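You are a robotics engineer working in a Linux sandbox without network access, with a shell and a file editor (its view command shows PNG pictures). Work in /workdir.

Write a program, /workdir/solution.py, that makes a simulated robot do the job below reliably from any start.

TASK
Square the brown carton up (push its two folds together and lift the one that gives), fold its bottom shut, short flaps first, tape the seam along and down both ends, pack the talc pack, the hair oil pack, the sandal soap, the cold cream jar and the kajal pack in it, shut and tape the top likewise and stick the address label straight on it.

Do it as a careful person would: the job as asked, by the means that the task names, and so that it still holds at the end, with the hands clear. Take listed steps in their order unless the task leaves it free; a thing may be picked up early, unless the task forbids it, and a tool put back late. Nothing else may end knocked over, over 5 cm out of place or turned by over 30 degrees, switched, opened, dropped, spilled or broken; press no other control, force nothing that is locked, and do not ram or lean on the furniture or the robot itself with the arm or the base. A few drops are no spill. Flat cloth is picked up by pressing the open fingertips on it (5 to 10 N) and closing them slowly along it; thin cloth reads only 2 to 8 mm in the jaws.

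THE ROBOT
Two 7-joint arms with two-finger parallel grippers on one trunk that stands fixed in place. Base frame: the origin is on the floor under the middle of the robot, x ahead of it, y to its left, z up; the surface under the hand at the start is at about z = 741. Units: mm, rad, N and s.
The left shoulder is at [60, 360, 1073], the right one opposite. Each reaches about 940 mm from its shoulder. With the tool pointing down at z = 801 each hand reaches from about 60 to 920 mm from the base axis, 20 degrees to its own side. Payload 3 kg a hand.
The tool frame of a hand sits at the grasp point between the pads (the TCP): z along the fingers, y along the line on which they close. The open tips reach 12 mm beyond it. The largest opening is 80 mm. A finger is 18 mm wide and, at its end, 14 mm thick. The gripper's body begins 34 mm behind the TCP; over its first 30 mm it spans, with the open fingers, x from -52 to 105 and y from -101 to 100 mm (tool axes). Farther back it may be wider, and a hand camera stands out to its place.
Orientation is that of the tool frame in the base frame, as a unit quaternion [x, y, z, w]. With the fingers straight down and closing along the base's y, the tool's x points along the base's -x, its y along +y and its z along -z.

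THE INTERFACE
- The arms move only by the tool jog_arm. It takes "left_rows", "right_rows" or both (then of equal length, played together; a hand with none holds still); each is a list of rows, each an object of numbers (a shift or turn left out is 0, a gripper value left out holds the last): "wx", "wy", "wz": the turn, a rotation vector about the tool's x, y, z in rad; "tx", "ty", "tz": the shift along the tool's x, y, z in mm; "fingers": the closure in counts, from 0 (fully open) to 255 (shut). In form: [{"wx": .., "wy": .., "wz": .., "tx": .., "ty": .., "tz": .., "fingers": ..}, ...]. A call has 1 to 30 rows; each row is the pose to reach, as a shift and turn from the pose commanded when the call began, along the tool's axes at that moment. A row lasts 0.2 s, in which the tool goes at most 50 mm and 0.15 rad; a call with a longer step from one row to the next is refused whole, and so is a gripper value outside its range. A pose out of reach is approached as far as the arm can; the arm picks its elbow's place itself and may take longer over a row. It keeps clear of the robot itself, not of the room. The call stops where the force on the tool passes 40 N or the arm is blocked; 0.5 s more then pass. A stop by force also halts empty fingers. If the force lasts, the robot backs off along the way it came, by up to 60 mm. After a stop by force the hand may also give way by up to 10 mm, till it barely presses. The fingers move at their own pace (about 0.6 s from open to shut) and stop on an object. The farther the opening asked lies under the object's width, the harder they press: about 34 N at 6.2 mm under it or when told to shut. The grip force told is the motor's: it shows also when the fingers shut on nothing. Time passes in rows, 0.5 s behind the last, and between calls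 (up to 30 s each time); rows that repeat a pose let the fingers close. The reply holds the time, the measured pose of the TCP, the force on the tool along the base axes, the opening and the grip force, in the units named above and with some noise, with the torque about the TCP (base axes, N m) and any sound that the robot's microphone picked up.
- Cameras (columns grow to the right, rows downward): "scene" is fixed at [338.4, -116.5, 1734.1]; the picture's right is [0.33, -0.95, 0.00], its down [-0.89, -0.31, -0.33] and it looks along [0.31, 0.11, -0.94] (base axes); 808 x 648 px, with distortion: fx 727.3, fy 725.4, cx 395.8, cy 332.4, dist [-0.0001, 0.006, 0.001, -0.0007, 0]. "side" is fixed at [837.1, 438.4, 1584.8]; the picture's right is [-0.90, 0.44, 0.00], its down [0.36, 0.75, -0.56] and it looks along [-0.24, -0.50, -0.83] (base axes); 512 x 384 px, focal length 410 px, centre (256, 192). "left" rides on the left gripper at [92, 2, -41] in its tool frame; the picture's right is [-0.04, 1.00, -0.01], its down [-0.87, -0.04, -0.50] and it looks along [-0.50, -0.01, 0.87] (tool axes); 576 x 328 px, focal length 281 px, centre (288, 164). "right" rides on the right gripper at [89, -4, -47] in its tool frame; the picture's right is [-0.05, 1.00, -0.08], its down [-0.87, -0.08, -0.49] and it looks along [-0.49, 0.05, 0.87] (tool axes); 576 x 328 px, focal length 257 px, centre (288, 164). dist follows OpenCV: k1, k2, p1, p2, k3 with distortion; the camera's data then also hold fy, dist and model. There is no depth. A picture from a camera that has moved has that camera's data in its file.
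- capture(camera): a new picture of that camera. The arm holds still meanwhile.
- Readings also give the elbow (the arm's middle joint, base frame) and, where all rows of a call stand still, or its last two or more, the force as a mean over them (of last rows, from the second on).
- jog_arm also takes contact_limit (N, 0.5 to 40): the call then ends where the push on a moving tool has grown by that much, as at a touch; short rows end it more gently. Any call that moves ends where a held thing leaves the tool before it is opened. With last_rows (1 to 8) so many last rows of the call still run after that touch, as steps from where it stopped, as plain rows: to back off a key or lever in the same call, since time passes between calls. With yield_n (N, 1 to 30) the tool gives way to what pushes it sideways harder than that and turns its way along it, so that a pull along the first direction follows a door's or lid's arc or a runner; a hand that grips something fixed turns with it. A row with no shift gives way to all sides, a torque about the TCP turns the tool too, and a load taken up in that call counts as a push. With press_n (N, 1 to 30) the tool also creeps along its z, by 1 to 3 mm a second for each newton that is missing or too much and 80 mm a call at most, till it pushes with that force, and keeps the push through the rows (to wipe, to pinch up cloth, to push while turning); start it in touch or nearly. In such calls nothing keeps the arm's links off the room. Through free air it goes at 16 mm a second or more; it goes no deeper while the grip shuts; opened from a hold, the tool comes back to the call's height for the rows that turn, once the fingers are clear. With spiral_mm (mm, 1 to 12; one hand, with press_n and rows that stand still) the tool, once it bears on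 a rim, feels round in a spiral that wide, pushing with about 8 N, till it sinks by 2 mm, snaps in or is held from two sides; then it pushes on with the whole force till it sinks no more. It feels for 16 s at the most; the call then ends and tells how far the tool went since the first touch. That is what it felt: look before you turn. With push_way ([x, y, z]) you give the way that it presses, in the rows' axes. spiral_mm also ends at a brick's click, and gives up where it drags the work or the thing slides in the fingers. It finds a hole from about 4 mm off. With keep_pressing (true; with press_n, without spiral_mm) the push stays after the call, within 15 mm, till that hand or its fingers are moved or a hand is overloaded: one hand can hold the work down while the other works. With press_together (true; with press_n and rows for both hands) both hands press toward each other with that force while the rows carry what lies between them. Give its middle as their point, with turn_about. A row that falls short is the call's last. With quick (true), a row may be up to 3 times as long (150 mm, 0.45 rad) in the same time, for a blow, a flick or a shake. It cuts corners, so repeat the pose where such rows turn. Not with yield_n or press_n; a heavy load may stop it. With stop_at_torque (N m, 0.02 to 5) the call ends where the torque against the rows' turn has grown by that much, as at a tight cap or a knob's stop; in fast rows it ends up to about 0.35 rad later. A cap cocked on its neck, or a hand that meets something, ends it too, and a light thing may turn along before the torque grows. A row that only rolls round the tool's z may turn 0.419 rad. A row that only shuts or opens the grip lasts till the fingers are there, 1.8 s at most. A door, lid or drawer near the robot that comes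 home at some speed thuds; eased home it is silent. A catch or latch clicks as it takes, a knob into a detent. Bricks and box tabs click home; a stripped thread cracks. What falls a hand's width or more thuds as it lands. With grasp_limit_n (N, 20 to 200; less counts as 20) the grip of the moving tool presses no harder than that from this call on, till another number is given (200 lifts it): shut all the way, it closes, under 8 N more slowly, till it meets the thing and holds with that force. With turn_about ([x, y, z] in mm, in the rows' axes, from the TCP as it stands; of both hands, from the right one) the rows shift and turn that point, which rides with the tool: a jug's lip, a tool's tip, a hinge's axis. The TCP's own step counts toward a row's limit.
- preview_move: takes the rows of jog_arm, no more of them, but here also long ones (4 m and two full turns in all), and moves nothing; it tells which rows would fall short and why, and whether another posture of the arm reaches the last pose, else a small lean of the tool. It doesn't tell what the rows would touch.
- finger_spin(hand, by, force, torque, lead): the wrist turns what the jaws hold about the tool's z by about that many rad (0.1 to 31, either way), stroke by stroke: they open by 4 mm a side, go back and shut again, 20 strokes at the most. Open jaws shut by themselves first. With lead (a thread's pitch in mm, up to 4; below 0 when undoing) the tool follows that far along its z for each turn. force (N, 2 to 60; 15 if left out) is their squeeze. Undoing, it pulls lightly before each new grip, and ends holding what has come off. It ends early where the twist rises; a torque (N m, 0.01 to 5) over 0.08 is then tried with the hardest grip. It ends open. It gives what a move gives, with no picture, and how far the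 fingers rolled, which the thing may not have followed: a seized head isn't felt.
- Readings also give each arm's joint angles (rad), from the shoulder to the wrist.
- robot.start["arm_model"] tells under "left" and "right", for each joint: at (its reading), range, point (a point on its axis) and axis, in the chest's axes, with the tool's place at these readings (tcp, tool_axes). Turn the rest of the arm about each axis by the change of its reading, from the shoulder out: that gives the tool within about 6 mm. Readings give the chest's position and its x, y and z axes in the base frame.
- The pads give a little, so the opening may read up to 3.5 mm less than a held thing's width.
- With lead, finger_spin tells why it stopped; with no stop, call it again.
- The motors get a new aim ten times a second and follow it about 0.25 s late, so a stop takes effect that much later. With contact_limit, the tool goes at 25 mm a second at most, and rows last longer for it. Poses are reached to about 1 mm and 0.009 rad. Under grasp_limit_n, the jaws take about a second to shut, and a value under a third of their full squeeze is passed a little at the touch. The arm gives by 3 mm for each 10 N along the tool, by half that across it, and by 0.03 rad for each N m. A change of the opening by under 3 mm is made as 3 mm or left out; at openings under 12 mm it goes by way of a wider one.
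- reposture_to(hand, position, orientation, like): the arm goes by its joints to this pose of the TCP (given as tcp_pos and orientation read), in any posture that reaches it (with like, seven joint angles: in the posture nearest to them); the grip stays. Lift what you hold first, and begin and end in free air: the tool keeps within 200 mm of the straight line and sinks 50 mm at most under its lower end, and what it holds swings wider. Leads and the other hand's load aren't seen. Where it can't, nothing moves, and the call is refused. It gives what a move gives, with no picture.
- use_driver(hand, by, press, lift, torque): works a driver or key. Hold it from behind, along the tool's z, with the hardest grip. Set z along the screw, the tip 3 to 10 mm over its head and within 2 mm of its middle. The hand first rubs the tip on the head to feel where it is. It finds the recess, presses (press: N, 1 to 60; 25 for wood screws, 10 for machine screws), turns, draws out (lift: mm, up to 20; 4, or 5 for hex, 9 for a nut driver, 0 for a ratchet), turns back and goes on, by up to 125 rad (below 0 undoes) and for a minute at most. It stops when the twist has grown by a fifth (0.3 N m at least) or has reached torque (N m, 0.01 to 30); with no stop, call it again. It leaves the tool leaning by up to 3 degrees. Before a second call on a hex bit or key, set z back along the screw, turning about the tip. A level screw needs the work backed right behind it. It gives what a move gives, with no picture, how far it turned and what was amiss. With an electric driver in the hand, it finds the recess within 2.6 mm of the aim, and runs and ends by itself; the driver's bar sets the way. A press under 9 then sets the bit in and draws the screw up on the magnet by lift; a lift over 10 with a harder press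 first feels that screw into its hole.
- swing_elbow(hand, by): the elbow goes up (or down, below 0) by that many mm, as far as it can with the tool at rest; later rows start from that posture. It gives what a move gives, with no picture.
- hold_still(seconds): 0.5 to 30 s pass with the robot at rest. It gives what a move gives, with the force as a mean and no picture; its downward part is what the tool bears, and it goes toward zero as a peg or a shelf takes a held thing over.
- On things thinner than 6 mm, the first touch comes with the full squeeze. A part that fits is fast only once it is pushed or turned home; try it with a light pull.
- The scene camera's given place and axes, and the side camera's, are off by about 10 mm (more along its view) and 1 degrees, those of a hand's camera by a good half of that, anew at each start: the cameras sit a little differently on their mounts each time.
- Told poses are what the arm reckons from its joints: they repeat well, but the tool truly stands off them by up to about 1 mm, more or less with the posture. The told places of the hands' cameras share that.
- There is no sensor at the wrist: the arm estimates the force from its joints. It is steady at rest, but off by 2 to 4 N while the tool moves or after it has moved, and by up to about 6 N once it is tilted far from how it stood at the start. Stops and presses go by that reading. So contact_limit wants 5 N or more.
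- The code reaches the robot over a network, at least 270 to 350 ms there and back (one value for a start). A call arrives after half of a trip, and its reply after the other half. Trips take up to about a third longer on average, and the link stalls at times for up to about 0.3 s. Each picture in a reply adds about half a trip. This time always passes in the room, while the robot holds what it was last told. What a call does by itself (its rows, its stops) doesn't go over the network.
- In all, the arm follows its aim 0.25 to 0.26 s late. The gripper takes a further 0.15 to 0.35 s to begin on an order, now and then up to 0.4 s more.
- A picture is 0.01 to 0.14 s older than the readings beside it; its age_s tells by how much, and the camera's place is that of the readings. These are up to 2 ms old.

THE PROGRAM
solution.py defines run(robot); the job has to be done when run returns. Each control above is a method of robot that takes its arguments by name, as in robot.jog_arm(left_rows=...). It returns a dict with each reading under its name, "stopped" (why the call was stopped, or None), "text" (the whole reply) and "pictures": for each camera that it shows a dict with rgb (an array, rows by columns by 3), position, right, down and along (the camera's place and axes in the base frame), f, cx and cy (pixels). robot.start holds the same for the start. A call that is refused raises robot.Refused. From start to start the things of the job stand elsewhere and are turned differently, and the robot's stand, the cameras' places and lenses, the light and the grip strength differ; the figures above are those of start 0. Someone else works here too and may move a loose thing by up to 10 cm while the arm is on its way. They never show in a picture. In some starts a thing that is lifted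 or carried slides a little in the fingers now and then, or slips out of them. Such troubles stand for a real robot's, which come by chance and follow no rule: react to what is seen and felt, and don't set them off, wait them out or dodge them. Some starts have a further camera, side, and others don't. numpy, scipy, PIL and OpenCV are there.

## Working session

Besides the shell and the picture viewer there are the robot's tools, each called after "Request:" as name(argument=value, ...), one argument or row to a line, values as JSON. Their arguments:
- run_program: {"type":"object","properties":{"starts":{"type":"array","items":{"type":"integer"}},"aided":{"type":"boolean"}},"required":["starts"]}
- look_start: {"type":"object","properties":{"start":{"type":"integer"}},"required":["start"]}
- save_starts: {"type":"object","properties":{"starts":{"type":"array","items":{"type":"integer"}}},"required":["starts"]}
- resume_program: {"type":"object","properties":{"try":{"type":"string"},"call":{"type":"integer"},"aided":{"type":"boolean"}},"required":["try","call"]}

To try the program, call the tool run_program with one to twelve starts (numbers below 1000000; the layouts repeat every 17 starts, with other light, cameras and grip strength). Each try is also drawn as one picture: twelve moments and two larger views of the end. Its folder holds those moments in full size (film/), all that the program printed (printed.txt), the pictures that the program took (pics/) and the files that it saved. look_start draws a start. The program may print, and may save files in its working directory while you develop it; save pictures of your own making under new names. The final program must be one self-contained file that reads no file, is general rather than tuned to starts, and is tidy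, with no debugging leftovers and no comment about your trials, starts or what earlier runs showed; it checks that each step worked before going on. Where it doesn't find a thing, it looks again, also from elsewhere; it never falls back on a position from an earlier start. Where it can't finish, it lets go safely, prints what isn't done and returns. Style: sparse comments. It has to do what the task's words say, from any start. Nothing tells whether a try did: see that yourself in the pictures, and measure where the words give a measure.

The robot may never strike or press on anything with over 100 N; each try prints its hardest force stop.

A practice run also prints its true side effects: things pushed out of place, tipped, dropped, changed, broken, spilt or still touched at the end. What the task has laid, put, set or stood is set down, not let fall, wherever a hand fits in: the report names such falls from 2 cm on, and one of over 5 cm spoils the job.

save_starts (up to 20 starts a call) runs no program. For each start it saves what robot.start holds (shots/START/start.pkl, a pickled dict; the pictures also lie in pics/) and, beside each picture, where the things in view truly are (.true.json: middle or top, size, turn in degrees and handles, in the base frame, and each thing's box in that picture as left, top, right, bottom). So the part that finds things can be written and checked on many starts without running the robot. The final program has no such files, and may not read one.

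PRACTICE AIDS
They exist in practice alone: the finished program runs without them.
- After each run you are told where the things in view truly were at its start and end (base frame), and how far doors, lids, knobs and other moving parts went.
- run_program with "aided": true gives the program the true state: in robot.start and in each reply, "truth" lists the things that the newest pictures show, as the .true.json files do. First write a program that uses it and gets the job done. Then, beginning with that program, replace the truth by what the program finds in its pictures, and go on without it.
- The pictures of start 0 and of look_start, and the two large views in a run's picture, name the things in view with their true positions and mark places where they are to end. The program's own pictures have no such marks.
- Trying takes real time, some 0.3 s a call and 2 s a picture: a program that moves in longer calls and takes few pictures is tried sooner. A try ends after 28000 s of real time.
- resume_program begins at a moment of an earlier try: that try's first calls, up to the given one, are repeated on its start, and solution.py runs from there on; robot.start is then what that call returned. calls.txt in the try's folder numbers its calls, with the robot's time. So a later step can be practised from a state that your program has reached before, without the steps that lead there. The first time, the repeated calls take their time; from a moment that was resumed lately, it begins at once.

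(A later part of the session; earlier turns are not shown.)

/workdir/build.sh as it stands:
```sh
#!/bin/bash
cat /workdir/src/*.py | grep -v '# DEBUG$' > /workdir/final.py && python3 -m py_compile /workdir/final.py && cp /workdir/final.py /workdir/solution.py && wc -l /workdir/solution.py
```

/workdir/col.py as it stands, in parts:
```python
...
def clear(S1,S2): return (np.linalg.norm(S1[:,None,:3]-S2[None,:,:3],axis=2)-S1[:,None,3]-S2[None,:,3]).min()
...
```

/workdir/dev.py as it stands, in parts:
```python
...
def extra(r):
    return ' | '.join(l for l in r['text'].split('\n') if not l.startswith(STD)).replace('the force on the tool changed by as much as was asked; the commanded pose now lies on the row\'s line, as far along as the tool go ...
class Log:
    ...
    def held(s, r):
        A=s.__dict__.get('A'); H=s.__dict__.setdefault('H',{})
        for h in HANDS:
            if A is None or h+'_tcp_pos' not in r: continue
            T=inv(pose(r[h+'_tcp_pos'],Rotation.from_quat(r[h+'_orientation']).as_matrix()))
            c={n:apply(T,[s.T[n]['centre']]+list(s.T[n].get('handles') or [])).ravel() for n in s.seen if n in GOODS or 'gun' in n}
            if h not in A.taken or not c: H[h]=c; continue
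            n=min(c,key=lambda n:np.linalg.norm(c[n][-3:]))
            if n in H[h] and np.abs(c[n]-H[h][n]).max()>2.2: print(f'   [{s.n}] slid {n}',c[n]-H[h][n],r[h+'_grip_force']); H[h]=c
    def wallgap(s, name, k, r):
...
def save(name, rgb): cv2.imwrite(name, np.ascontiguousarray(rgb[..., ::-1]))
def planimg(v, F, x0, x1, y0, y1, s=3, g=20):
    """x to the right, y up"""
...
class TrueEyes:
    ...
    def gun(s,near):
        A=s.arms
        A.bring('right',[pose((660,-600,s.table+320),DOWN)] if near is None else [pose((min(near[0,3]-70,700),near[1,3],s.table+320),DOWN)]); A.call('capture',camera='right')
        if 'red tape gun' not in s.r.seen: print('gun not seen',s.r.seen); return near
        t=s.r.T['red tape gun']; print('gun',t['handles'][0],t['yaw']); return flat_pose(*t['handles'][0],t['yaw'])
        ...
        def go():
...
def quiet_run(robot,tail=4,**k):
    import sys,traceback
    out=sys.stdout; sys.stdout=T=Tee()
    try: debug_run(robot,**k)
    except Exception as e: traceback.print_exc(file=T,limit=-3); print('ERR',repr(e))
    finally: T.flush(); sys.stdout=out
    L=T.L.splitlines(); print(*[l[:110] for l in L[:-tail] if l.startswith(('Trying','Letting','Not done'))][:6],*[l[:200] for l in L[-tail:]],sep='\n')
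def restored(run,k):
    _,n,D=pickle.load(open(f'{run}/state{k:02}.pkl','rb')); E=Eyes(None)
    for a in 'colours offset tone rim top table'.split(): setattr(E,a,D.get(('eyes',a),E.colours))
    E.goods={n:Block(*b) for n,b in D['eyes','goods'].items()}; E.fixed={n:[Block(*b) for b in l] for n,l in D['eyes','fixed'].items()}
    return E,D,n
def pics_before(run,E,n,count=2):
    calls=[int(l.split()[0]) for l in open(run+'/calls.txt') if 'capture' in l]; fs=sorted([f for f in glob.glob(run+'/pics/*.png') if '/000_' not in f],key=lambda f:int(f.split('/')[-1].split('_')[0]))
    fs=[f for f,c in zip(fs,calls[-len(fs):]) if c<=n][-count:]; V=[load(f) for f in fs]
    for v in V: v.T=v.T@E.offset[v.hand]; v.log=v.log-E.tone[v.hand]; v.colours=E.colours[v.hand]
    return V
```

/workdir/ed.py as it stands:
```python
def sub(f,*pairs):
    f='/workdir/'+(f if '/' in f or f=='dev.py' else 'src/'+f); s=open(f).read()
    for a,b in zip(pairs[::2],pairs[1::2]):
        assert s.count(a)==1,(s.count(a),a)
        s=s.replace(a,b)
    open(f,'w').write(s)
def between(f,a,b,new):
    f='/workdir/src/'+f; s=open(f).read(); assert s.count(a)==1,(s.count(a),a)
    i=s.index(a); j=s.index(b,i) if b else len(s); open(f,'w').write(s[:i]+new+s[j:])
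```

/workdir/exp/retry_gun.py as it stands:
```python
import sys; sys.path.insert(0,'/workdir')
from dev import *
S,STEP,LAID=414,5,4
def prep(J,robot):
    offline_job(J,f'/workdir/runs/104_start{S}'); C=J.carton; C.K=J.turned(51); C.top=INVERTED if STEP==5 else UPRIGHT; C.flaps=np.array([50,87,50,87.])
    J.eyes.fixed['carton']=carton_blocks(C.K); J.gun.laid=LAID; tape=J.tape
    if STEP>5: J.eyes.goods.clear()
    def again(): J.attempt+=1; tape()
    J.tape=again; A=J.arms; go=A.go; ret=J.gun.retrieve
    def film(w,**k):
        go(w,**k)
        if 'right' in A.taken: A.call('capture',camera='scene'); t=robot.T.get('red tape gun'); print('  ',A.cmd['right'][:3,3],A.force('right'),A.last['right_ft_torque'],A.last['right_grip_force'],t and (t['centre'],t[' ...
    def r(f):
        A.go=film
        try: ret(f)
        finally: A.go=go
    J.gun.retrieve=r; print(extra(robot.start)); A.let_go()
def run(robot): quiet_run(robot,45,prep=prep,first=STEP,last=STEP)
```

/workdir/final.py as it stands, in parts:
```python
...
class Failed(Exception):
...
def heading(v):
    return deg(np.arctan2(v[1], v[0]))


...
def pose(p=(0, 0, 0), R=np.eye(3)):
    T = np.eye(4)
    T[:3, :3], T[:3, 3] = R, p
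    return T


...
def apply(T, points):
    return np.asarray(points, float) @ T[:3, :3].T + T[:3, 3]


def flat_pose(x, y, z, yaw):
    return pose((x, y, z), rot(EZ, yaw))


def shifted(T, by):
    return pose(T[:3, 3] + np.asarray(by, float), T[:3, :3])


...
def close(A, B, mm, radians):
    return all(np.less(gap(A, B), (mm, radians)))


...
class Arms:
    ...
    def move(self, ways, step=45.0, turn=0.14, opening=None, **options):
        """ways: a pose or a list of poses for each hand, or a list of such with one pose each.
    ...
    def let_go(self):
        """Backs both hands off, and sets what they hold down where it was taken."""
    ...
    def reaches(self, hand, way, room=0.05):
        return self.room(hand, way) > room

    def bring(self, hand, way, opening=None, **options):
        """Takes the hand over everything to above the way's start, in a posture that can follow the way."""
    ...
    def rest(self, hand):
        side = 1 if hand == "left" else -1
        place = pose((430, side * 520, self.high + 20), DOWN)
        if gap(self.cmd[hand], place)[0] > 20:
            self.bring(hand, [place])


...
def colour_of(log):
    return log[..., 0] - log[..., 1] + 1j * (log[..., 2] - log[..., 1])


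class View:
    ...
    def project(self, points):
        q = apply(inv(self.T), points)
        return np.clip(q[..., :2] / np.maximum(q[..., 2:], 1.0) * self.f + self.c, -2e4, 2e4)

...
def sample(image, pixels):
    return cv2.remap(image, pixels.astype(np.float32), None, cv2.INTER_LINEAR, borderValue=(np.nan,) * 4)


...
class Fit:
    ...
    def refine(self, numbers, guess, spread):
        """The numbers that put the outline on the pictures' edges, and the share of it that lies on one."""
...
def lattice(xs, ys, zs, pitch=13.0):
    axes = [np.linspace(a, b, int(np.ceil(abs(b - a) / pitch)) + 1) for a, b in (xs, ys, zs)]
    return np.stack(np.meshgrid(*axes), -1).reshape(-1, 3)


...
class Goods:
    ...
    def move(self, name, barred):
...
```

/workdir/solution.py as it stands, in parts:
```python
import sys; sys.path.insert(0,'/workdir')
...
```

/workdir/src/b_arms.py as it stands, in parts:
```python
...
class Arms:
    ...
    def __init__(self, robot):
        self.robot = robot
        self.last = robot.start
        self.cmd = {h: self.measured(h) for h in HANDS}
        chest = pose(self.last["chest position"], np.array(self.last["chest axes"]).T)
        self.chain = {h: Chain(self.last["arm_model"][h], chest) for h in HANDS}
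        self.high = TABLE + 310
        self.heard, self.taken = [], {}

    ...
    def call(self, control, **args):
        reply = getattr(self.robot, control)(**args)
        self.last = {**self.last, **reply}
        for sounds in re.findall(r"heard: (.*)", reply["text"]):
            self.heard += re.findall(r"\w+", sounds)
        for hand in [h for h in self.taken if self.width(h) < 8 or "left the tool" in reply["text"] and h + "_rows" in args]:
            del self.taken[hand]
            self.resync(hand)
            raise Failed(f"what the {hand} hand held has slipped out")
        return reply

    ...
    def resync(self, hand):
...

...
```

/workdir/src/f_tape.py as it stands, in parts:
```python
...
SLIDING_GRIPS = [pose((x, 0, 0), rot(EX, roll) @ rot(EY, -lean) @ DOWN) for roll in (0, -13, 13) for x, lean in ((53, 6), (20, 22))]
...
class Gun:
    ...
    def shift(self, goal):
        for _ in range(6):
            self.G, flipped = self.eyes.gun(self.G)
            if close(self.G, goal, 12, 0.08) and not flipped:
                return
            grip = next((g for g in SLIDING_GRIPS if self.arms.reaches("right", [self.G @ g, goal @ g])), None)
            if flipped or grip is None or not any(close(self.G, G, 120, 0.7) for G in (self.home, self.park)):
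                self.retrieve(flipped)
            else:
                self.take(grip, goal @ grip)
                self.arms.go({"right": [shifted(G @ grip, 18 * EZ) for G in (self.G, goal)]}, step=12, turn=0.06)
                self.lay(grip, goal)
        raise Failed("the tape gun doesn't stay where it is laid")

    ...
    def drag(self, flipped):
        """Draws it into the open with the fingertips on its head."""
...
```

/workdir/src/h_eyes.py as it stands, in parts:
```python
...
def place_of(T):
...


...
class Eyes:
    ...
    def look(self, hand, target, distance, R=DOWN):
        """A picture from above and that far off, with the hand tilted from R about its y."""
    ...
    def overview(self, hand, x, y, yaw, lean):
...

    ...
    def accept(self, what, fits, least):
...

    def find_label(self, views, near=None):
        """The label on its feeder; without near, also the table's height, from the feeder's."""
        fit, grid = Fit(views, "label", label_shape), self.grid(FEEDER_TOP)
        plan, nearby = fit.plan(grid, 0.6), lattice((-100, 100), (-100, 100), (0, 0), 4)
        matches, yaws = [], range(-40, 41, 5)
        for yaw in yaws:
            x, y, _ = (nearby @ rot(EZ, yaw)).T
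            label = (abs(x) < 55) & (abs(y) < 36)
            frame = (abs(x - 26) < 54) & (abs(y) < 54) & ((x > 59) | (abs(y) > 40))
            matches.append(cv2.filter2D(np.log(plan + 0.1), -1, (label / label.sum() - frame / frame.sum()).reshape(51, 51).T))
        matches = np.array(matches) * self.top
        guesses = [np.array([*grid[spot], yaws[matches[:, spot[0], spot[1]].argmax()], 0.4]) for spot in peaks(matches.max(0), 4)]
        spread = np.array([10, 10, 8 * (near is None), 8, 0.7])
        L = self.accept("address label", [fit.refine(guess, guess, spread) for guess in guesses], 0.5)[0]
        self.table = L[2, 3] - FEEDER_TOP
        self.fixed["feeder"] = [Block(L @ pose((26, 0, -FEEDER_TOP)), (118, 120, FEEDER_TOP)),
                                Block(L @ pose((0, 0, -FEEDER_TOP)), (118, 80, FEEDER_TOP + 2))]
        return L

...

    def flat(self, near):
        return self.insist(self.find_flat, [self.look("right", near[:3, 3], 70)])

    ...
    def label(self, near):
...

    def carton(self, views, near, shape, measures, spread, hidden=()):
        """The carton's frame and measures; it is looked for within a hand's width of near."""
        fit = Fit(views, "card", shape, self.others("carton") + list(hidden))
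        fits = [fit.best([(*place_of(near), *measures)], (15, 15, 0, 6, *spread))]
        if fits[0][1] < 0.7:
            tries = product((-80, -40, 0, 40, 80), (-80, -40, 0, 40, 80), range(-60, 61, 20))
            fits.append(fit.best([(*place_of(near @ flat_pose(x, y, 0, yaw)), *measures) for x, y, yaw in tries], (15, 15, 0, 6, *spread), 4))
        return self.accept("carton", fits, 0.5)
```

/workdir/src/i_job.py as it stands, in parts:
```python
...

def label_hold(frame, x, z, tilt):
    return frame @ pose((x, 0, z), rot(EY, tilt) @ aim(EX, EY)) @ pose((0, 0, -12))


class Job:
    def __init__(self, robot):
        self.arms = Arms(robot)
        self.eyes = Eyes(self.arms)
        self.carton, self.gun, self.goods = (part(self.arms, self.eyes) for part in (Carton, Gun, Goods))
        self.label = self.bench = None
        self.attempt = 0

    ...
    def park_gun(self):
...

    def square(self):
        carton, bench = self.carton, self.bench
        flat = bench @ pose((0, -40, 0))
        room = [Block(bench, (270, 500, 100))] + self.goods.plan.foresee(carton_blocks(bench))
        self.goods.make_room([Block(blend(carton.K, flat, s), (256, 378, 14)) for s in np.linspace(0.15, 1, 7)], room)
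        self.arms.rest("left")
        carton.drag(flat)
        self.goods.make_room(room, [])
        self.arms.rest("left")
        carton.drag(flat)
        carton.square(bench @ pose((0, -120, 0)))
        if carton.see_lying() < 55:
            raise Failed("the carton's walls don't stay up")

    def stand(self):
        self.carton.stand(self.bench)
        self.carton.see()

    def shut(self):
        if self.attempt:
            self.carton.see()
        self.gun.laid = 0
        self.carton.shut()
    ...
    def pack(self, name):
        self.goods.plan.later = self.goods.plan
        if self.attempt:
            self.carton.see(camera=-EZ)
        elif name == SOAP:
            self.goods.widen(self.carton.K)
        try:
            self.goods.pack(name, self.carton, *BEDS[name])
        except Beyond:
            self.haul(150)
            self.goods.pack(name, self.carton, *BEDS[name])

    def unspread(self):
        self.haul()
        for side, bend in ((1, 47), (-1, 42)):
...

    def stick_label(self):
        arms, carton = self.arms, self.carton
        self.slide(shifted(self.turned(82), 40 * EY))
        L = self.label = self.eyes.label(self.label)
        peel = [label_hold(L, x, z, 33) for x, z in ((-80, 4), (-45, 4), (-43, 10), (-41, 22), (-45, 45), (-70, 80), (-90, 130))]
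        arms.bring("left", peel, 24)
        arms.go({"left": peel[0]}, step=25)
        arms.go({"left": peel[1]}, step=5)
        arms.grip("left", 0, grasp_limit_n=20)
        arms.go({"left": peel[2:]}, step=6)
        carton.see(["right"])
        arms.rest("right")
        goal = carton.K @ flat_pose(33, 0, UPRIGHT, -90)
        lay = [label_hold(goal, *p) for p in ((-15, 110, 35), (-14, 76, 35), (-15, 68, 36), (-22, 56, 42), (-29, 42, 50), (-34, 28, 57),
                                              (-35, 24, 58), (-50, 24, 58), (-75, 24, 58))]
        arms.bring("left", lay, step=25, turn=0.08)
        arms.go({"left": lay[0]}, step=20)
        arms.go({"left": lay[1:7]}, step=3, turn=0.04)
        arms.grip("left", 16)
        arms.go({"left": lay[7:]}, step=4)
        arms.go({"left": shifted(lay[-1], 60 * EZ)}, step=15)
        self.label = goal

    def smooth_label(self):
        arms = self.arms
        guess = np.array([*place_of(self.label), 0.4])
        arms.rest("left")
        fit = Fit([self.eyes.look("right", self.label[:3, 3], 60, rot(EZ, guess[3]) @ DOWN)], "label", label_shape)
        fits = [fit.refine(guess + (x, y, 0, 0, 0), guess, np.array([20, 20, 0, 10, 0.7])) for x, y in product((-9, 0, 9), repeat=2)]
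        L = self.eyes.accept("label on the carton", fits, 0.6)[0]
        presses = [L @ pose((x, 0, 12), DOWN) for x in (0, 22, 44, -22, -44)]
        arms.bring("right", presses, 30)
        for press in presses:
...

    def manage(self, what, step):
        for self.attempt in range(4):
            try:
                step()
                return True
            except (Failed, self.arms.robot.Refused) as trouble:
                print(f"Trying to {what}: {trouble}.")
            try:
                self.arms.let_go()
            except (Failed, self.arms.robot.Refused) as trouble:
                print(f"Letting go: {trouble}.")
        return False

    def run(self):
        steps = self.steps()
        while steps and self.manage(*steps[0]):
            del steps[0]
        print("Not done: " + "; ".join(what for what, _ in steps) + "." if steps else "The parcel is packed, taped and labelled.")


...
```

Request:
resume_program(
  try="104_start414",
  call=206,
  aided=true,
)

```text
start 414: the program ran to its end; ended at 766 s after 117 calls; force stops 0; side effects: none; picture: runs/108_start414/film.png
truly, at the start (base frame, mm): brown carton middle [712.0, -253.0, 750.0], turned -102.0 degrees; talc pack middle [635.0, -51.0, 763.0], turned 162.0 degrees; brown carton inside top [671.0, -244.0, 826.0], turned -102.0 degrees; hair oil pack middle [575.0, 127.0, 766.0], turned 88.0 degrees; sandal soap middle [745.0, 47.0, 761.0], turned -21.0 degrees; cold cream jar middle [652.0, 172.0, 766.0], turned -170.0 degrees; kajal pack middle [853.0, -47.0, 758.0], turned 43.0 degrees; address label middle [857.0, 103.0, 823.0], turned -79.0 degrees; brown carton back bottom flap middle [597.0, -382.0, 759.0], turned to 0.0 degrees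 (shut 90.0, open 0.0); brown carton right bottom flap middle [594.0, -417.0, 752.0], turned to -0.0 degrees (shut 90.0, open 0.0); brown carton front bottom flap middle [628.0, -235.0, 750.0], turned to 0.0 degrees (shut 90.0, open 0.0); brown carton left bottom flap middle [639.0, -202.0, 756.0], turned to 0.0 degrees (shut 90.0, open 0.0); brown carton back wall middle [682.0, -400.0, 759.0], turned to 178.0 degrees (shut 90.0, open 0.0); brown carton right wall middle [675.0, -434.0, 752.0], turned to 2.0 degrees (shut 90.0, open 0.0); label feeder middle [883.0, 108.0, 785.0], turned -79.0 degrees; brown carton left wall middle [719.0, -218.0, 756.0], turned to 2.0 degrees (shut 90.0, open 0.0)
truly, at the end (base frame, mm): brown carton middle [596.0, -339.0, 872.0], turned -37.0 degrees; talc pack middle [600.0, 260.0, 763.0], turned -155.0 degrees; brown carton inside top [643.0, -278.0, 914.0], turned -37.0 degrees; hair oil pack middle [575.0, 127.0, 766.0], turned 88.0 degrees; sandal soap middle [745.0, 47.0, 761.0], turned -21.0 degrees; cold cream jar middle [652.0, 172.0, 766.0], turned -170.0 degrees; kajal pack middle [640.0, 0.0, 758.0], turned 0.0 degrees; address label middle [857.0, 103.0, 823.0], turned -79.0 degrees; brown carton right bottom flap middle [702.0, -323.0, 916.0], turned to 89.8 degrees (shut 90.0, open 0.0); brown carton front bottom flap middle [620.0, -308.0, 920.0], turned to 90.1 degrees (shut 90.0, open 0.0); brown carton left bottom flap middle [585.0, -233.0, 916.0], turned to 89.8 degrees (shut 90.0, open 0.0); brown carton right wall middle [732.0, -346.0, 872.0], turned to 89.9 degrees (shut 90.0, open 0.0); brown carton left wall middle [554.0, -210.0, 872.0], turned to 89.9 degrees (shut 90.0, open 0.0); brown carton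 back bottom flap middle [667.0, -247.0, 920.0], turned to 90.1 degrees (shut 90.0, open 0.0); brown carton back wall middle [690.0, -217.0, 872.0], turned to 90.1 degrees (shut 90.0, open 0.0); brown carton right top flap middle [732.0, -346.0, 789.0], turned to 0.0 degrees (shut 90.0, open 0.0)
truly, parts that move: brown carton back bottom flap turns from 90 (shut) to 0 (open) degrees: 0 at the start, 0 to 90.3 on the way, 90.1 at the end; brown carton right bottom flap turns from 90 (shut) to 0 (open) degrees: -0 at the start, -0 to 90 on the way, 89.8 at the end; brown carton front bottom flap turns from 90 (shut) to 0 (open) degrees: 0 at the start, 0 to 90.3 on the way, 90.1 at the end; brown carton left bottom flap turns from 90 (shut) to 0 (open) degrees: 0 at the start, 0 to 89.8 on the way, 89.8 at the end; brown carton back wall turns from 90 (shut) to 0 (open) degrees: 178 at the start, 90 to 178 on the way, 90.1 at the end; brown carton right wall turns from 90 (shut) to 0 (open) degrees: 2 at the start, 2 to 90 on the way, 89.9 at the end; brown carton left wall turns from 90 (shut) to 0 (open) degrees: 2 at the start, 2 to 90 on the way, 89.9 at the end; brown carton front top flap turns from 90 (shut) to 0 (open) degrees: 0.5 at the start, -0.6 to 1.2 on the way, 0.2 at the end
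heard: rip
  [5] 503.1 reposture_to  R [ 430.6 -519.6 1083.5] F[ 0.3  0.  -4.5] w22.0  heard: snap
== 5 tape the bottom [6] 504s real 0
  [7] 507.2 jog_arm  R [ 643.1 -666.5 1094.2] F[ 0.3 -1.2 -1.8] w80.0  heard: thud
   [8] see tape gun 613 -438 358 [0] q78 e(0.4 2.7 1.8)
  [11] 517.0 jog_arm  R [ 712.2 -459.   817.8] F[ 0.2  0.2 -0.1] w0.0 STOP stopped in row 8 (right hand): touch
   [16] see tape gun 638 -608 355 [0] q89 e(1.1 1.6 1.2)
   [21] slid red tape gun [100.5   3.  151.   35.4   0.3  54.4] 18.2
   [ 620.  -580.  1138.6] [-0.2 -0.1 -4.4] [0.09, -0.01, 0.06] 18.1 ([655.0, -600.0, 990.0], [[631.0, -581.0, 1080.0]])
   [26] slid red tape gun [36.   0.3  4.9 12.4  0.5  0.7] 19.2
   [27] slid red tape gun [ 144.3   -0.7 -122.5   48.8   -0.6  -42.8] 18.7
   [ 606.2 -693.8  798.6] [ 0.2 -0.8 -2.4] [-0.15, -0.18, 0.06] 18.7 ([749.0, -664.0, 786.0], [[657.0, -689.0, 792.0]])
   [29] slid red tape gun [  1.8   0.5 -13.8   0.    0.2  -4.2] 18.5
   [ 606.2 -693.8  793.6] [ 0.3 -1.1 -1.4] [0.02, -0.29, 0.1] 18.5 ([749.0, -665.0, 784.0], [[657.0, -690.0, 788.0]])
   [31] slid red tape gun [ 0.   0.4 -6.4  1.   0.3 -1.9] 18.1
   [37] see tape gun 658 -690 5 [0] q96 e(1.4 0.2 0.5)
   [41] see carton 639 -263 52 [174  -1  83  87  83  87] q89 e(-1.2 0.5 0.3) a90 
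   [54] see carton 643 -277 52 [174  -1  86  82  84  87] q94 e(-0.4 0.8 -0.1) a90 
   [56] see tape gun 659 -690 6 [0] q96 e(1.7 0.1 0.5)
 -45:2:4 -28:2:4 -11:2:4 -105:4:4 -86:4:5 -67:4:6 -48:4:7 -29:4:8 -10:4:9 10:4:10 29:4:11 48:4:12 67:4:13 86:4:14 105:4:15 -11:4:16 -27:4:17 -42:4:18  [102] 729.0 jog_arm  R [ 471.4 -144.1 1038.4] F[-
 cut 49
   [117] see carton 643 -278 53 [174   1  88  89  85  90] q86 e(-0.3 0.4 -0.0) a90 
The parcel is packed, taped and labelled.
END 765.4 235
```

```bash
cd /workdir && python3 - <<'EOF'
from ed import *
sub('exp/retry_gun.py','S,STEP,LAID=414,5,4','S,STEP,LAID=407,17,0','print(extra(robot.start)); A.let_go()','''J.park_gun(); p=J.gun.park
    J.gun.park=flat_pose(680,-720,p[2,3],60); ret(True); J.gun.park=p; J.gun.G,f=J.eyes.gun(J.gun.G); print(f); J.gun.drag(f)''','robot,45','robot,38')
EOF
cp exp/retry_gun.py solution.py; sed -i 's/if n in H\[h\] and np.abs(c\[n\]-H\[h\]\[n\]).max()>2.2/if n in H[h] and 2.2<np.abs(c[n]-H[h][n]).max() and not ("gun" in n and c[n][3:]@c[n][3:]<50**2)/' dev.py
```

```text
(no output)
```

Request:
resume_program(
  try="104_start407",
  call=545,
  aided=true,
)

```text
start 407: the program ran to its end; ended at 1689 s after 195 calls; force stops 0; side effects: none; picture: runs/109_start407/film.png
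truly, at the start (base frame, mm): brown carton middle [713.0, -111.0, 741.0], turned -94.0 degrees; talc pack middle [845.0, 101.0, 754.0], turned 51.0 degrees; brown carton inside top [671.0, -108.0, 818.0], turned -94.0 degrees; hair oil pack middle [723.0, 94.0, 757.0], turned -94.0 degrees; sandal soap middle [644.0, 115.0, 752.0], turned -86.0 degrees; cold cream jar middle [572.0, 238.0, 757.0], turned 158.0 degrees; kajal pack middle [550.0, 136.0, 749.0], turned -165.0 degrees; address label middle [755.0, 240.0, 815.0], turned -73.0 degrees; label feeder middle [780.0, 247.0, 777.0], turned -73.0 degrees; brown carton back bottom flap middle [616.0, -254.0, 750.0], turned to 0.0 degrees (shut 90.0, open 0.0); brown carton front bottom flap middle [627.0, -105.0, 741.0], turned to 0.0 degrees (shut 90.0, open 0.0); brown carton left bottom flap middle [634.0, -70.0, 748.0], turned to 0.0 degrees (shut 90.0, open 0.0); brown carton right bottom flap middle [617.0, -289.0, 744.0], turned to -0.0 degrees (shut 90.0, open 0.0); brown carton back wall middle [702.0, -261.0, 750.0], turned to 178.0 degrees (shut 90.0, open 0.0); brown carton left wall middle [716.0, -76.0, 748.0], turned to 2.0 degrees (shut 90.0, open 0.0); brown carton right wall middle [699.0, -296.0, 744.0], turned to 2.0 degrees (shut 90.0, open 0.0)
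truly, at the end (base frame, mm): brown carton middle [693.0, -219.0, 789.0], turned -39.0 degrees; talc pack middle [703.0, -321.0, 761.0], turned 49.0 degrees; brown carton inside top [644.0, -279.0, 747.0], turned -39.0 degrees; hair oil pack middle [597.0, -228.0, 764.0], turned -130.0 degrees; sandal soap middle [646.0, -270.0, 756.0], turned -130.0 degrees; cold cream jar middle [646.0, -267.0, 787.0], turned 167.0 degrees; kajal pack middle [696.0, -313.0, 785.0], turned -131.0 degrees; address label middle [755.0, 240.0, 815.0], turned -73.0 degrees; brown carton right top flap middle [702.0, -325.0, 834.0], turned to 90.0 degrees (shut 90.0, open 0.0); brown carton back top flap middle [620.0, -309.0, 837.0], turned to 90.3 degrees (shut 90.0, open 0.0); brown carton left top flap middle [587.0, -233.0, 834.0], turned to 90.0 degrees (shut 90.0, open 0.0); brown carton right wall middle [731.0, -349.0, 789.0], turned to 89.9 degrees (shut 90.0, open 0.0); brown carton front top flap middle [669.0, -249.0, 837.0], turned to 90.3 degrees (shut 90.0, open 0.0); brown carton back wall middle [596.0, -339.0, 789.0], turned to 90.1 degrees (shut 90.0, open 0.0); brown carton left wall middle [558.0, -209.0, 789.0], turned to 89.9 degrees (shut 90.0, open 0.0); brown carton right bottom flap middle [702.0, -325.0, 745.0], turned to 89.7 degrees (shut 90.0, open 0.0)
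truly, parts that move: brown carton back bottom flap turns from 90 (shut) to 0 (open) degrees: 0 at the start, 0 to 90.3 on the way, 90 at the end; brown carton front bottom flap turns from 90 (shut) to 0 (open) degrees: 0 at the start, 0 to 90.3 on the way, 90 at the end; brown carton left bottom flap turns from 90 (shut) to 0 (open) degrees: 0 at the start, 0 to 102 on the way, 89.7 at the end; brown carton right bottom flap turns from 90 (shut) to 0 (open) degrees: -0 at the start, -0 to 101.6 on the way, 89.7 at the end; brown carton back wall turns from 90 (shut) to 0 (open) degrees: 178 at the start, 47.6 to 178 on the way, 90.1 at the end; brown carton left wall turns from 90 (shut) to 0 (open) degrees: 2 at the start, 2 to 101.2 on the way, 89.9 at the end; brown carton right wall turns from 90 (shut) to 0 (open) degrees: 2 at the start, 2 to 132.4 on the way, 89.9 at the end; brown carton left top flap turns from 90 (shut) to 0 (open) degrees: 0 at the start, -34.4 to 101.6 on the way, 90 at the end
9.9] [-0.9 -2.3 -3.2] [0.31, -0.08, -0.25] 19.9 ([651.0, -556.0, 985.0], [[624.0, -572.0, 1074.0]])
   [76] slid red tape gun [44.2  1.1  5.  16.2  0.5 -0.1] 20.1
   [77] slid red tape gun [ 136.6   -0.7 -125.9   43.6   -0.7  -42.8] 19.7
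   [ 606.2 -693.8  789.9] [ 0.2 -0.8  0.8] [0.01, -0.23, -0.14] 19.7 ([745.0, -664.0, 776.0], [[654.0, -689.0, 781.0]])
   [79] slid red tape gun [  0.4  -0.  -12.7   0.9   0.   -4.4] 20.0
   [ 606.2 -693.8  784.9] [-0.6  0.1  0.5] [0.1, -0.22, 0.13] 20.0 ([746.0, -664.0, 773.0], [[654.0, -689.0, 777.0]])
   [81] slid red tape gun [  0.7  -0.1 -10.8  -0.2  -0.   -4.8] 20.1
   [87] see tape gun 655 -689 5 [0] q95 e(0.5 -0.4 0.1)
   [91] see carton 644 -280 51 [100   0  50  88  49  87] q97 e(-0.7 -0.5 -0.3) a90 bt50 ft50 lt87 rt87
   [93] see tape gun 654 -690 5 [0] q95 e(0.3 -0.8 0.1)
   [98] slid red tape gun [-30.  -38.2  33.2 -35.3 -38.7  49.5] 16.0
  [98] 1495.6 jog_arm  R [ 675.1 -591.   825. ] F[-0.4 -1.5  0. ] w0.0 STOP stopped in row 9 (right hand): the held thing left the tool; the commanded pose is now the measured one
   !! lution:8 job:73 tape:114 arms:115 arms:68 arms:37
Trying to tape the top: what the right hand held has slipped out.
== 17 tape the top [103] 1507s real 67
   [105] see tape gun 634 -610 356 [-1] q94 e(-0.2 0.4 -0.1)
   [110] slid red tape gun [-0.4 -0.1  5.1 -1.4 -0.4 -3.2] 20.1
   [112] slid red tape gun [-0.8 -0.7 -3.2  1.   0.4  4.4] 19.7
   [117] see tape gun 651 -691 5 [0] q95 e(0.4 -0.8 0.4)
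   [121] see carton 644 -279 51 [100   0  50  88  50  88] q97 e(-0.3 -0.5 -0.2) a90 bt50 ft50 lt87 rt87
   [123] see tape gun 652 -691 5 [0] q94 e(0.6 -1.0 0.5)
   [128] slid red tape gun [-1.5 -0.4  3.7 -2.  -0.2  2.5] 19.9
 -45:0:1 -28:1:2 -11:2:3 -105:1:4 -86:1:5 -67:1:6 -48:1:7 -29:1:8 -10:1:9 10:1:10 29:1:11 48:1:12 67:1:13 86:1:14 105:1:15 -11:1:16 -27:1:17 -42:1:18   [180] slid red tape gun [-0.6 -1.1 -1.2  0.1  2.
  [180] 1652.0 jog_arm  R [ 443.9 -118.2  924.3] F[ 1.1 -0.1 -2.3] w22.4  heard: snap, rip
 cut 34
   [181] slid red tape gun [-0.6  1.6 -0.2 -1.4 -2.5  0.4] 19.7
  [181] 1657.0 jog_arm  R [ 526.9 -185.1 1093. ] F[-0.7  0.9 -2.9] w22.0  heard: snap
   [185] slid red tape gun [-0.8 -0.   5.3 -0.6  0.5  0.8] 20.1
  [187] 1675.4 jog_arm  R [ 705.  -686.3  776.5] F[ 0.2 -0.4 -0.4] w22.0 STOP stopped in row 5 (right hand): touch
   [195] see carton 644 -280 51 [100   0  89  90  85  90] q88 e(-1.3 -0.3 -0.2) a90 bt90 ft90 lt90 rt90
The parcel is packed, taped and labelled.
END 1688.4 274
```

```bash
cd /workdir && grep -v "slid red\|^   \[ " runs/109_start407/log.txt | head -16 | cut -c1-170
```

```text
   [2] see tape gun 896 -422 188 [0] q90 e(0.2 -0.1 0.8)
  [5] 1259.7 jog_arm  R [ 741.4 -460.   805.4] F[ 0.3 -0.2  1. ] w0.0 STOP stopped in row 9 (right hand): touch
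   [10] see tape gun 758 -606 188 [0] q94 e(0.7 -0.5 0.2)
   [31] see tape gun 665 -690 6 [0] q95 e(0.4 -0.3 -0.0)
   [43] see tape gun 651 -690 5 [0] q95 e(-0.0 -0.4 0.4)
  [53] 1387.7 jog_arm  R [ 658.3 -758.4  791.2] F[ 1.2 -2.1  0.6] w22.0  the right wrist leant on something, up to 8 N
   [60] see tape gun 685 -710 61 [0] q91 e(0.6 0.2 0.6)
True
  [63] 1408.0 jog_arm  R [ 738.6 -596.3  809.6] F[-0.9 -0.5  1.9] w0.0 STOP stopped in row 8 (right hand): touch
== 17 tape the top [64] 1412s real 0
   [67] see tape gun 674 -673 61 [0] q89 e(-0.0 -1.6 0.1)
   [87] see tape gun 655 -689 5 [0] q95 e(0.5 -0.4 0.1)
   [91] see carton 644 -280 51 [100   0  50  88  49  87] q97 e(-0.7 -0.5 -0.3) a90 bt50 ft50 lt87 rt87
   [93] see tape gun 654 -690 5 [0] q95 e(0.3 -0.8 0.1)
  [98] 1495.6 jog_arm  R [ 675.1 -591.   825. ] F[-0.4 -1.5  0. ] w0.0 STOP stopped in row 9 (right hand): the held thing left the tool; the commanded pose is now the mea
   !! lution:8 job:73 tape:114 arms:115 arms:68 arms:37
```

```bash
cd /workdir && python3 - <<'EOF'
from ed import *
sub('src/h_eyes.py','''    def flat(self, near):''','''    def packed(self, name, K):
        """Whether the good is seen inside the open carton."""
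        view = self.overview("right", K[0, 3] - 60, K[1, 3], heading(K[:, 0]), 30)
        plan = Fit([view], name, None).plan(apply(K, lattice((-60, 60), (-96, 96), (45, 45), 4)).reshape(49, 31, 3))
        print('   inside', *[f"{n[:4]} {ndimage.gaussian_filter(Fit([view], n, None).plan(apply(K, lattice((-60, 60), (-96, 96), (45, 45), 4)).reshape(49, 31, 3)), 2.5, mode='constant').max():.2f}" for n in GOODS])  # DEBUG
        return ndimage.gaussian_filter(plan, 2.5, mode="constant").max() > 0.5

    def flat(self, near):''',
'''    def carton(self, views''','''    def stuck_label(self, near):
        guess = np.array([*place_of(near), 0.4])
        fit = Fit([self.look("right", near[:3, 3], 60, rot(EZ, guess[3]) @ DOWN)], "label", label_shape)
        fits = [fit.refine(guess + (x, y, 0, 0, 0), guess, np.array([20, 20, 0, 10, 0.7])) for x, y in product((-9, 0, 9), repeat=2)]
        return self.accept("label on the carton", fits, 0.6)[0]

    def carton(self, views''')
sub('src/i_job.py','''            self.goods.pack(name, self.carton, *BEDS[name])

    def unspread''','''            self.goods.pack(name, self.carton, *BEDS[name])
        except Unseen:
            if self.arms.taken or not self.attempt or not self.eyes.packed(name, self.carton.K):
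                raise
            del self.eyes.goods[name]

    def unspread''',
'''        self.label = goal

    def smooth_label(self):
        arms = self.arms
        guess = np.array([*place_of(self.label), 0.4])
        arms.rest("left")
        fit = Fit([self.eyes.look("right", self.label[:3, 3], 60, rot(EZ, guess[3]) @ DOWN)], "label", label_shape)
        fits = [fit.refine(guess + (x, y, 0, 0, 0), guess, np.array([20, 20, 0, 10, 0.7])) for x, y in product((-9, 0, 9), repeat=2)]
        L = self.eyes.accept("label on the carton", fits, 0.6)[0]
        presses = [L @ pose((x, 0, 12), DOWN) for x in (0, 22, 44, -22, -44)]
''','''        arms.rest("left")

    def stick_label(self):
        try:
            self.lay_label()
        except Unseen:
            if not self.attempt:
                raise
        stuck = self.eyes.stuck_label(self.carton.K @ LABEL_PLACE)
        if not close(stuck, self.carton.K @ LABEL_PLACE, 25, 0.09):
            raise Failed("the label doesn't lie straight")
        self.label = stuck

    def smooth_label(self):
        arms = self.arms
        presses = [self.label @ pose((x, 0, 12), DOWN) for x in (0, 22, 44, -22, -44)]
''','''    def stick_label(self):
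        arms, carton''','''    def lay_label(self):
        arms, carton''','goal = carton.K @ flat_pose(33, 0, UPRIGHT, -90)','goal = carton.K @ LABEL_PLACE',
'def label_hold(','LABEL_PLACE = flat_pose(33, 0, UPRIGHT, -90)\n\n\ndef label_hold(')
EOF
grep -m1 "== 10 " runs/091_start188/log.txt; cat > solution.py <<'EOF'
import sys; sys.path.insert(0,'/workdir')
from dev import *
def prep(J,robot):
    J.gun.park=flat_pose(650,J.bench[1,3]-410,J.eyes.table+HANDLE_Z,5); pack=J.pack; A=J.arms; bring=A.bring; once=[1]
    def p(name):
        if name==TALC and not J.attempt: A.rest('left'); J.eyes.packed(name,J.carton.K)
        pack(name); J.eyes.packed(name,J.carton.K)
    def b(hand,way,*a,**k):
        bring(hand,way,*a,**k)
        if 'right' in A.taken and once:
            once.pop(); A.go({'right':shifted(A.cmd['right'],70*EY)}); A.move({'right':A.cmd['right']},opening=75); A.move({'right':A.cmd['right']},opening=0)
    J.pack=p; A.bring=b
def run(robot): quiet_run(robot,1,state='/workdir/runs/091_start188/state10.pkl',prep=prep)
EOF
```

```text
== 10 pack the talc pack [329] 749s real 672
```

```bash
cd /workdir && python3 - <<'EOF'
from ed import *
between('i_job.py','''    def stick_label(self):''','''    def smooth_label''','''    def stick_label(self):
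        stuck = self.eyes.stuck_label(self.carton.K @ LABEL_PLACE) if self.attempt else None
        if stuck is None:
            self.lay_label()
            stuck = self.eyes.stuck_label(self.carton.K @ LABEL_PLACE)
        if stuck is None:
            raise Failed("the label isn't seen on the carton")
        if not close(stuck, self.carton.K @ LABEL_PLACE, 30, 0.09):
            self.amiss.append("get the label straight")
        self.label = stuck

''')
between('h_eyes.py','''    def stuck_label''','''    def carton(self, views''','''    def stuck_label(self, near):
        guess = np.array([*place_of(near), 0.4])
        for distance in (60, -40, 160):
            fit = Fit([self.look("right", near[:3, 3], distance, rot(EZ, guess[3]) @ DOWN)], "label", label_shape)
            fits = [fit.refine(guess + (x, y, 0, 0, 0), guess, np.array([20, 20, 0, 10, 0.7])) for x, y in product((-9, 0, 9), repeat=2)]
            if max(quality for _, quality in fits) >= 0.6:
                return self.accept("label on the carton", fits, 0.6)[0]
        return None

''')
sub('src/h_eyes.py','''        matches = np.array(matches) * self.top
''','''        matches = np.array(matches) * self.top * (near is None or np.linalg.norm(grid - near[:3, 3], axis=-1) < 130)
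''')
sub('src/i_job.py','self.attempt = 0','self.attempt, self.amiss = 0, []',
'''        print("Not done: " + "; ".join(what for what, _ in steps) + "." if steps else "The parcel is packed, taped and labelled.")''',
'''        self.amiss += [what for what, _ in steps]
        print("Not done: " + "; ".join(self.amiss) + "." if self.amiss else "The parcel is packed, taped and labelled.")''')
EOF
python3 -c "import dev"; grep -c "def smooth_label\|def stick_label" src/i_job.py; grep -c "def carton(" src/h_eyes.py
```

```text
2
1
```

Request:
resume_program(
  try="091_start188",
  call=329,
  aided=true,
)

```text
start 188: the program ran to its end; ended at 1805 s after 468 calls; force stops 0; side effects: parcel talc was dropped, not set down; picture: runs/110_start188/film.png
truly, at the start (base frame, mm): brown carton middle [730.0, -171.0, 732.0], turned -84.0 degrees; talc pack middle [906.0, -96.0, 745.0], turned -91.0 degrees; brown carton inside top [688.0, -176.0, 809.0], turned -84.0 degrees; hair oil pack middle [843.0, 7.0, 748.0], turned 5.0 degrees; sandal soap middle [692.0, -9.0, 744.0], turned -82.0 degrees; cold cream jar middle [642.0, 178.0, 748.0], turned 56.0 degrees; kajal pack middle [582.0, 21.0, 740.0], turned -159.0 degrees; address label middle [830.0, 134.0, 805.0], turned -91.0 degrees; brown carton back bottom flap middle [661.0, -329.0, 741.0], turned to 0.0 degrees (shut 90.0, open 0.0); brown carton front bottom flap middle [644.0, -180.0, 732.0], turned to 0.0 degrees (shut 90.0, open 0.0); brown carton left bottom flap middle [644.0, -145.0, 739.0], turned to 0.0 degrees (shut 90.0, open 0.0); brown carton back wall middle [747.0, -320.0, 741.0], turned to 178.0 degrees (shut 90.0, open 0.0); label feeder middle [856.0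, 133.0, 768.0], turned -91.0 degrees; brown carton left wall middle [726.0, -136.0, 739.0], turned to 2.0 degrees (shut 90.0, open 0.0); red tape gun middle [734.0, -583.0, 759.0], turned 65.0 degrees; brown carton back top flap middle [832.0, -310.0, 741.0], turned to 0.0 degrees (shut 90.0, open 0.0)
truly, at the end (base frame, mm): brown carton middle [651.0, -163.0, 780.0], turned -9.0 degrees; talc pack middle [596.0, -246.0, 752.0], turned 72.0 degrees; brown carton inside top [640.0, -239.0, 738.0], turned -9.0 degrees; hair oil pack middle [560.0, -209.0, 772.0], turned 82.0 degrees; sandal soap middle [660.0, -231.0, 758.0], turned -103.0 degrees; cold cream jar middle [623.0, -217.0, 785.0], turned 108.0 degrees; kajal pack middle [713.0, -246.0, 749.0], turned 81.0 degrees; address label middle [648.0, -208.0, 830.0], turned -98.0 degrees; brown carton back top flap middle [637.0, -278.0, 828.0], turned to 90.2 degrees (shut 90.0, open 0.0); brown carton left top flap middle [569.0, -228.0, 825.0], turned to 89.9 degrees (shut 90.0, open 0.0); brown carton back wall middle [631.0, -316.0, 780.0], turned to 91.1 degrees (shut 90.0, open 0.0); brown carton left wall middle [531.0, -223.0, 780.0], turned to 88.9 degrees (shut 90.0, open 0.0); red tape gun middle [734.0, -585.0, 759.0], turned 66.0 degrees
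truly, parts that move: brown carton back bottom flap turns from 90 (shut) to 0 (open) degrees: 0 at the start, 0 to 90.1 on the way, 90 at the end; brown carton front bottom flap turns from 90 (shut) to 0 (open) degrees: 0 at the start, 0 to 90.2 on the way, 90 at the end; brown carton left bottom flap turns from 90 (shut) to 0 (open) degrees: 0 at the start, 0 to 101.9 on the way, 89.7 at the end; brown carton back wall turns from 90 (shut) to 0 (open) degrees: 178 at the start, 48.1 to 178 on the way, 91.1 at the end; brown carton left wall turns from 90 (shut) to 0 (open) degrees: 2 at the start, 2 to 131.9 on the way, 88.9 at the end; brown carton back top flap turns from 90 (shut) to 0 (open) degrees: 0 at the start, -45.1 to 90.3 on the way, 90.2 at the end; brown carton left top flap turns from 90 (shut) to 0 (open) degrees: 0 at the start, -34.1 to 103.3 on the way, 89.9 at the end; brown carton front top flap turns from 90 (shut) to 0 (open) degrees: 0 at the start, -35.8 to 90.3 on the way, 90.2 at the end
Trying to pack the talc pack: what the right hand held has slipped out.
END 1805.0 880
```

```bash
cd /workdir && grep "inside\|^== \|placed\|Trying\|see talc\|see label" runs/110_start188/log.txt | cut -c1-130
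```

```text
== 10 pack the talc pack [329] 750s real 0
   inside talc 0.00 hair 0.00 sand 0.20 cold 0.00 kaja 0.71
   [382] see talc pack 810 -77 96 [104  52  29] q91 e(2.8 -0.3 -0.1)
   [396] see talc pack 758 -82 180 [104  52  29] q100 e(-0.2 -0.8 0.3)
Trying to pack the talc pack: what the right hand held has slipped out.
== 10 pack the talc pack [408] 944s real 125
   [416] see talc pack 542 -82 -180 [104  52  29] q0 e(-121.2 306.2 0.3)
   [422] see talc pack 1030 -285 171 [105  30  52] q0 e(366.9 103.3 -8.7)
   [453] see talc pack 453 329 106 [105  52  30] q0 e(-209.8 717.4 -74.2)
   inside talc 0.66 hair 0.00 sand 0.19 cold 0.00 kaja 0.99
   inside talc 0.66 hair 0.00 sand 0.18 cold 0.00 kaja 0.98
== 11 pack the hair oil pack [458] 1044s real 176
   placed hair oil pack 11 [2.4 1.4 1.4]
   inside talc 0.34 hair 0.56 sand 0.19 cold 0.01 kaja 0.87
== 12 pack the sandal soap [493] 1122s real 225
   placed sandal soap 14 [2.6 3.  1.2]
   inside talc 0.60 hair 0.54 sand 0.64 cold 0.01 kaja 1.03
== 13 pack the cold cream jar [519] 1180s real 264
   placed cold cream jar 20 [3.2 2.6 0.9]
   inside talc 0.53 hair 0.56 sand 0.56 cold 0.53 kaja 1.05
== 14 pack the kajal pack [539] 1222s real 292
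   placed kajal pack 0 [1.9 3.1 3.5]
   inside talc 0.59 hair 0.56 sand 0.62 cold 0.57 kaja 1.27
== 15 raise the long flaps [560] 1275s real 333
== 16 fold the top shut [598] 1360s real 413
== 17 tape the top [630] 1462s real 523
== 18 stick the label on [727] 1652s real 763
   [765] see label on the carton 648 -211 -8 [1] q100 e(0.8 -2.9 -0.3)
== 19 press the label down [765] 1749s real 839
== 20 put the tape gun back [781] 1772s real 859
```

```bash
cd /workdir && cat > exp/inside.py <<'EOF'
import sys; sys.path.insert(0,'/workdir')
from dev import *
run='runs/110_start188'; ims=[]; ls=[]
for k in (11,13,14,15):
    E,D,n=restored(run,k); v=pics_before(run,E,n,1)[0]; K=D['carton','K']
    ims.append(planimg(v,K@pose((0,0,45)),-80,80,-110,110,2,1000))
    g=apply(K,np.stack(np.meshgrid(np.arange(-80,80,.5),np.arange(110,-110,-.5),45),-1)[:,:,0]); L=sample(v.log,v.project(g))
    ls.append(np.uint8(np.clip(np.dstack([-L.max(-1)*80]*2+[abs(colour_of(L))*400]),0,255)))
save('v/a.png',np.vstack([np.hstack(ims),np.hstack(ls)])[::2,::2])
EOF
python3 exp/inside.py
```

```text
(no output)
```

View /workdir/v/a.png

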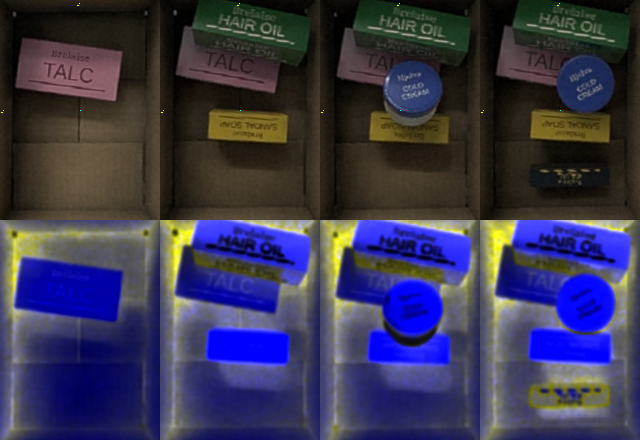

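```bash
cd /workdir && python3 - <<'EOF'
from ed import *
between('h_eyes.py',"        print('   inside'","        return ndimage.gaussian_filter(plan, 2.5","")
sub('src/h_eyes.py','mode="constant").max() > 0.5','mode="constant").max() > 0.38','"""Whether the good is seen inside the open carton."""','"""Whether the good\'s colour shows inside the open carton."""')
sub('src/b_arms.py','self.heard, self.taken = [], {}','self.heard, self.taken, self.slips = [], {}, []','''            self.resync(hand)
            raise Failed(f"what the''','''            self.resync(hand)
            self.slips.append(self.cmd[hand][:2, 3])
            raise Failed(f"what the''')
sub('src/i_job.py','''            if self.arms.taken or not self.attempt or not self.eyes.packed(name, self.carton.K):
''','''            over = any(np.linalg.norm(place - self.carton.K[:2, 3]) < 260 for place in self.arms.slips)
            if self.arms.taken or not over or not self.eyes.packed(name, self.carton.K):
''','''    def manage(self, what, step):
''','''    def manage(self, what, step):
        self.arms.slips.clear()
''')
EOF
sed -n '/def packed/,/def flat/p' src/h_eyes.py; ./build.sh; python3 -m pyflakes solution.py 2>&1 | head; python3 -c "import solution"
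```

```text
    def packed(self, name, K):
        """Whether the good's colour shows inside the open carton."""
        view = self.overview("right", K[0, 3] - 60, K[1, 3], heading(K[:, 0]), 30)
        plan = Fit([view], name, None).plan(apply(K, lattice((-60, 60), (-96, 96), (45, 45), 4)).reshape(49, 31, 3))
        return ndimage.gaussian_filter(plan, 2.5, mode="constant").max() > 0.38

    def flat(self, near):
1809 /workdir/solution.py
python3.13: No module named pyflakes
```

```bash
cd /workdir && python3 - <<'EOF'
from ed import *
sub('src/f_tape.py','''next((g for g in SLIDING_GRIPS if self.arms.reaches("right", [self.G @ g, goal @ g])), None)''',
'''next((g for room, g in product((0.05, -0.01), SLIDING_GRIPS)
                         if self.arms.reaches("right", [self.G @ g, goal @ g], room)), None)''')
EOF
./build.sh && python3 -c "import solution" && cp solution.py v/final_111.py
```

```text
1810 /workdir/solution.py
```

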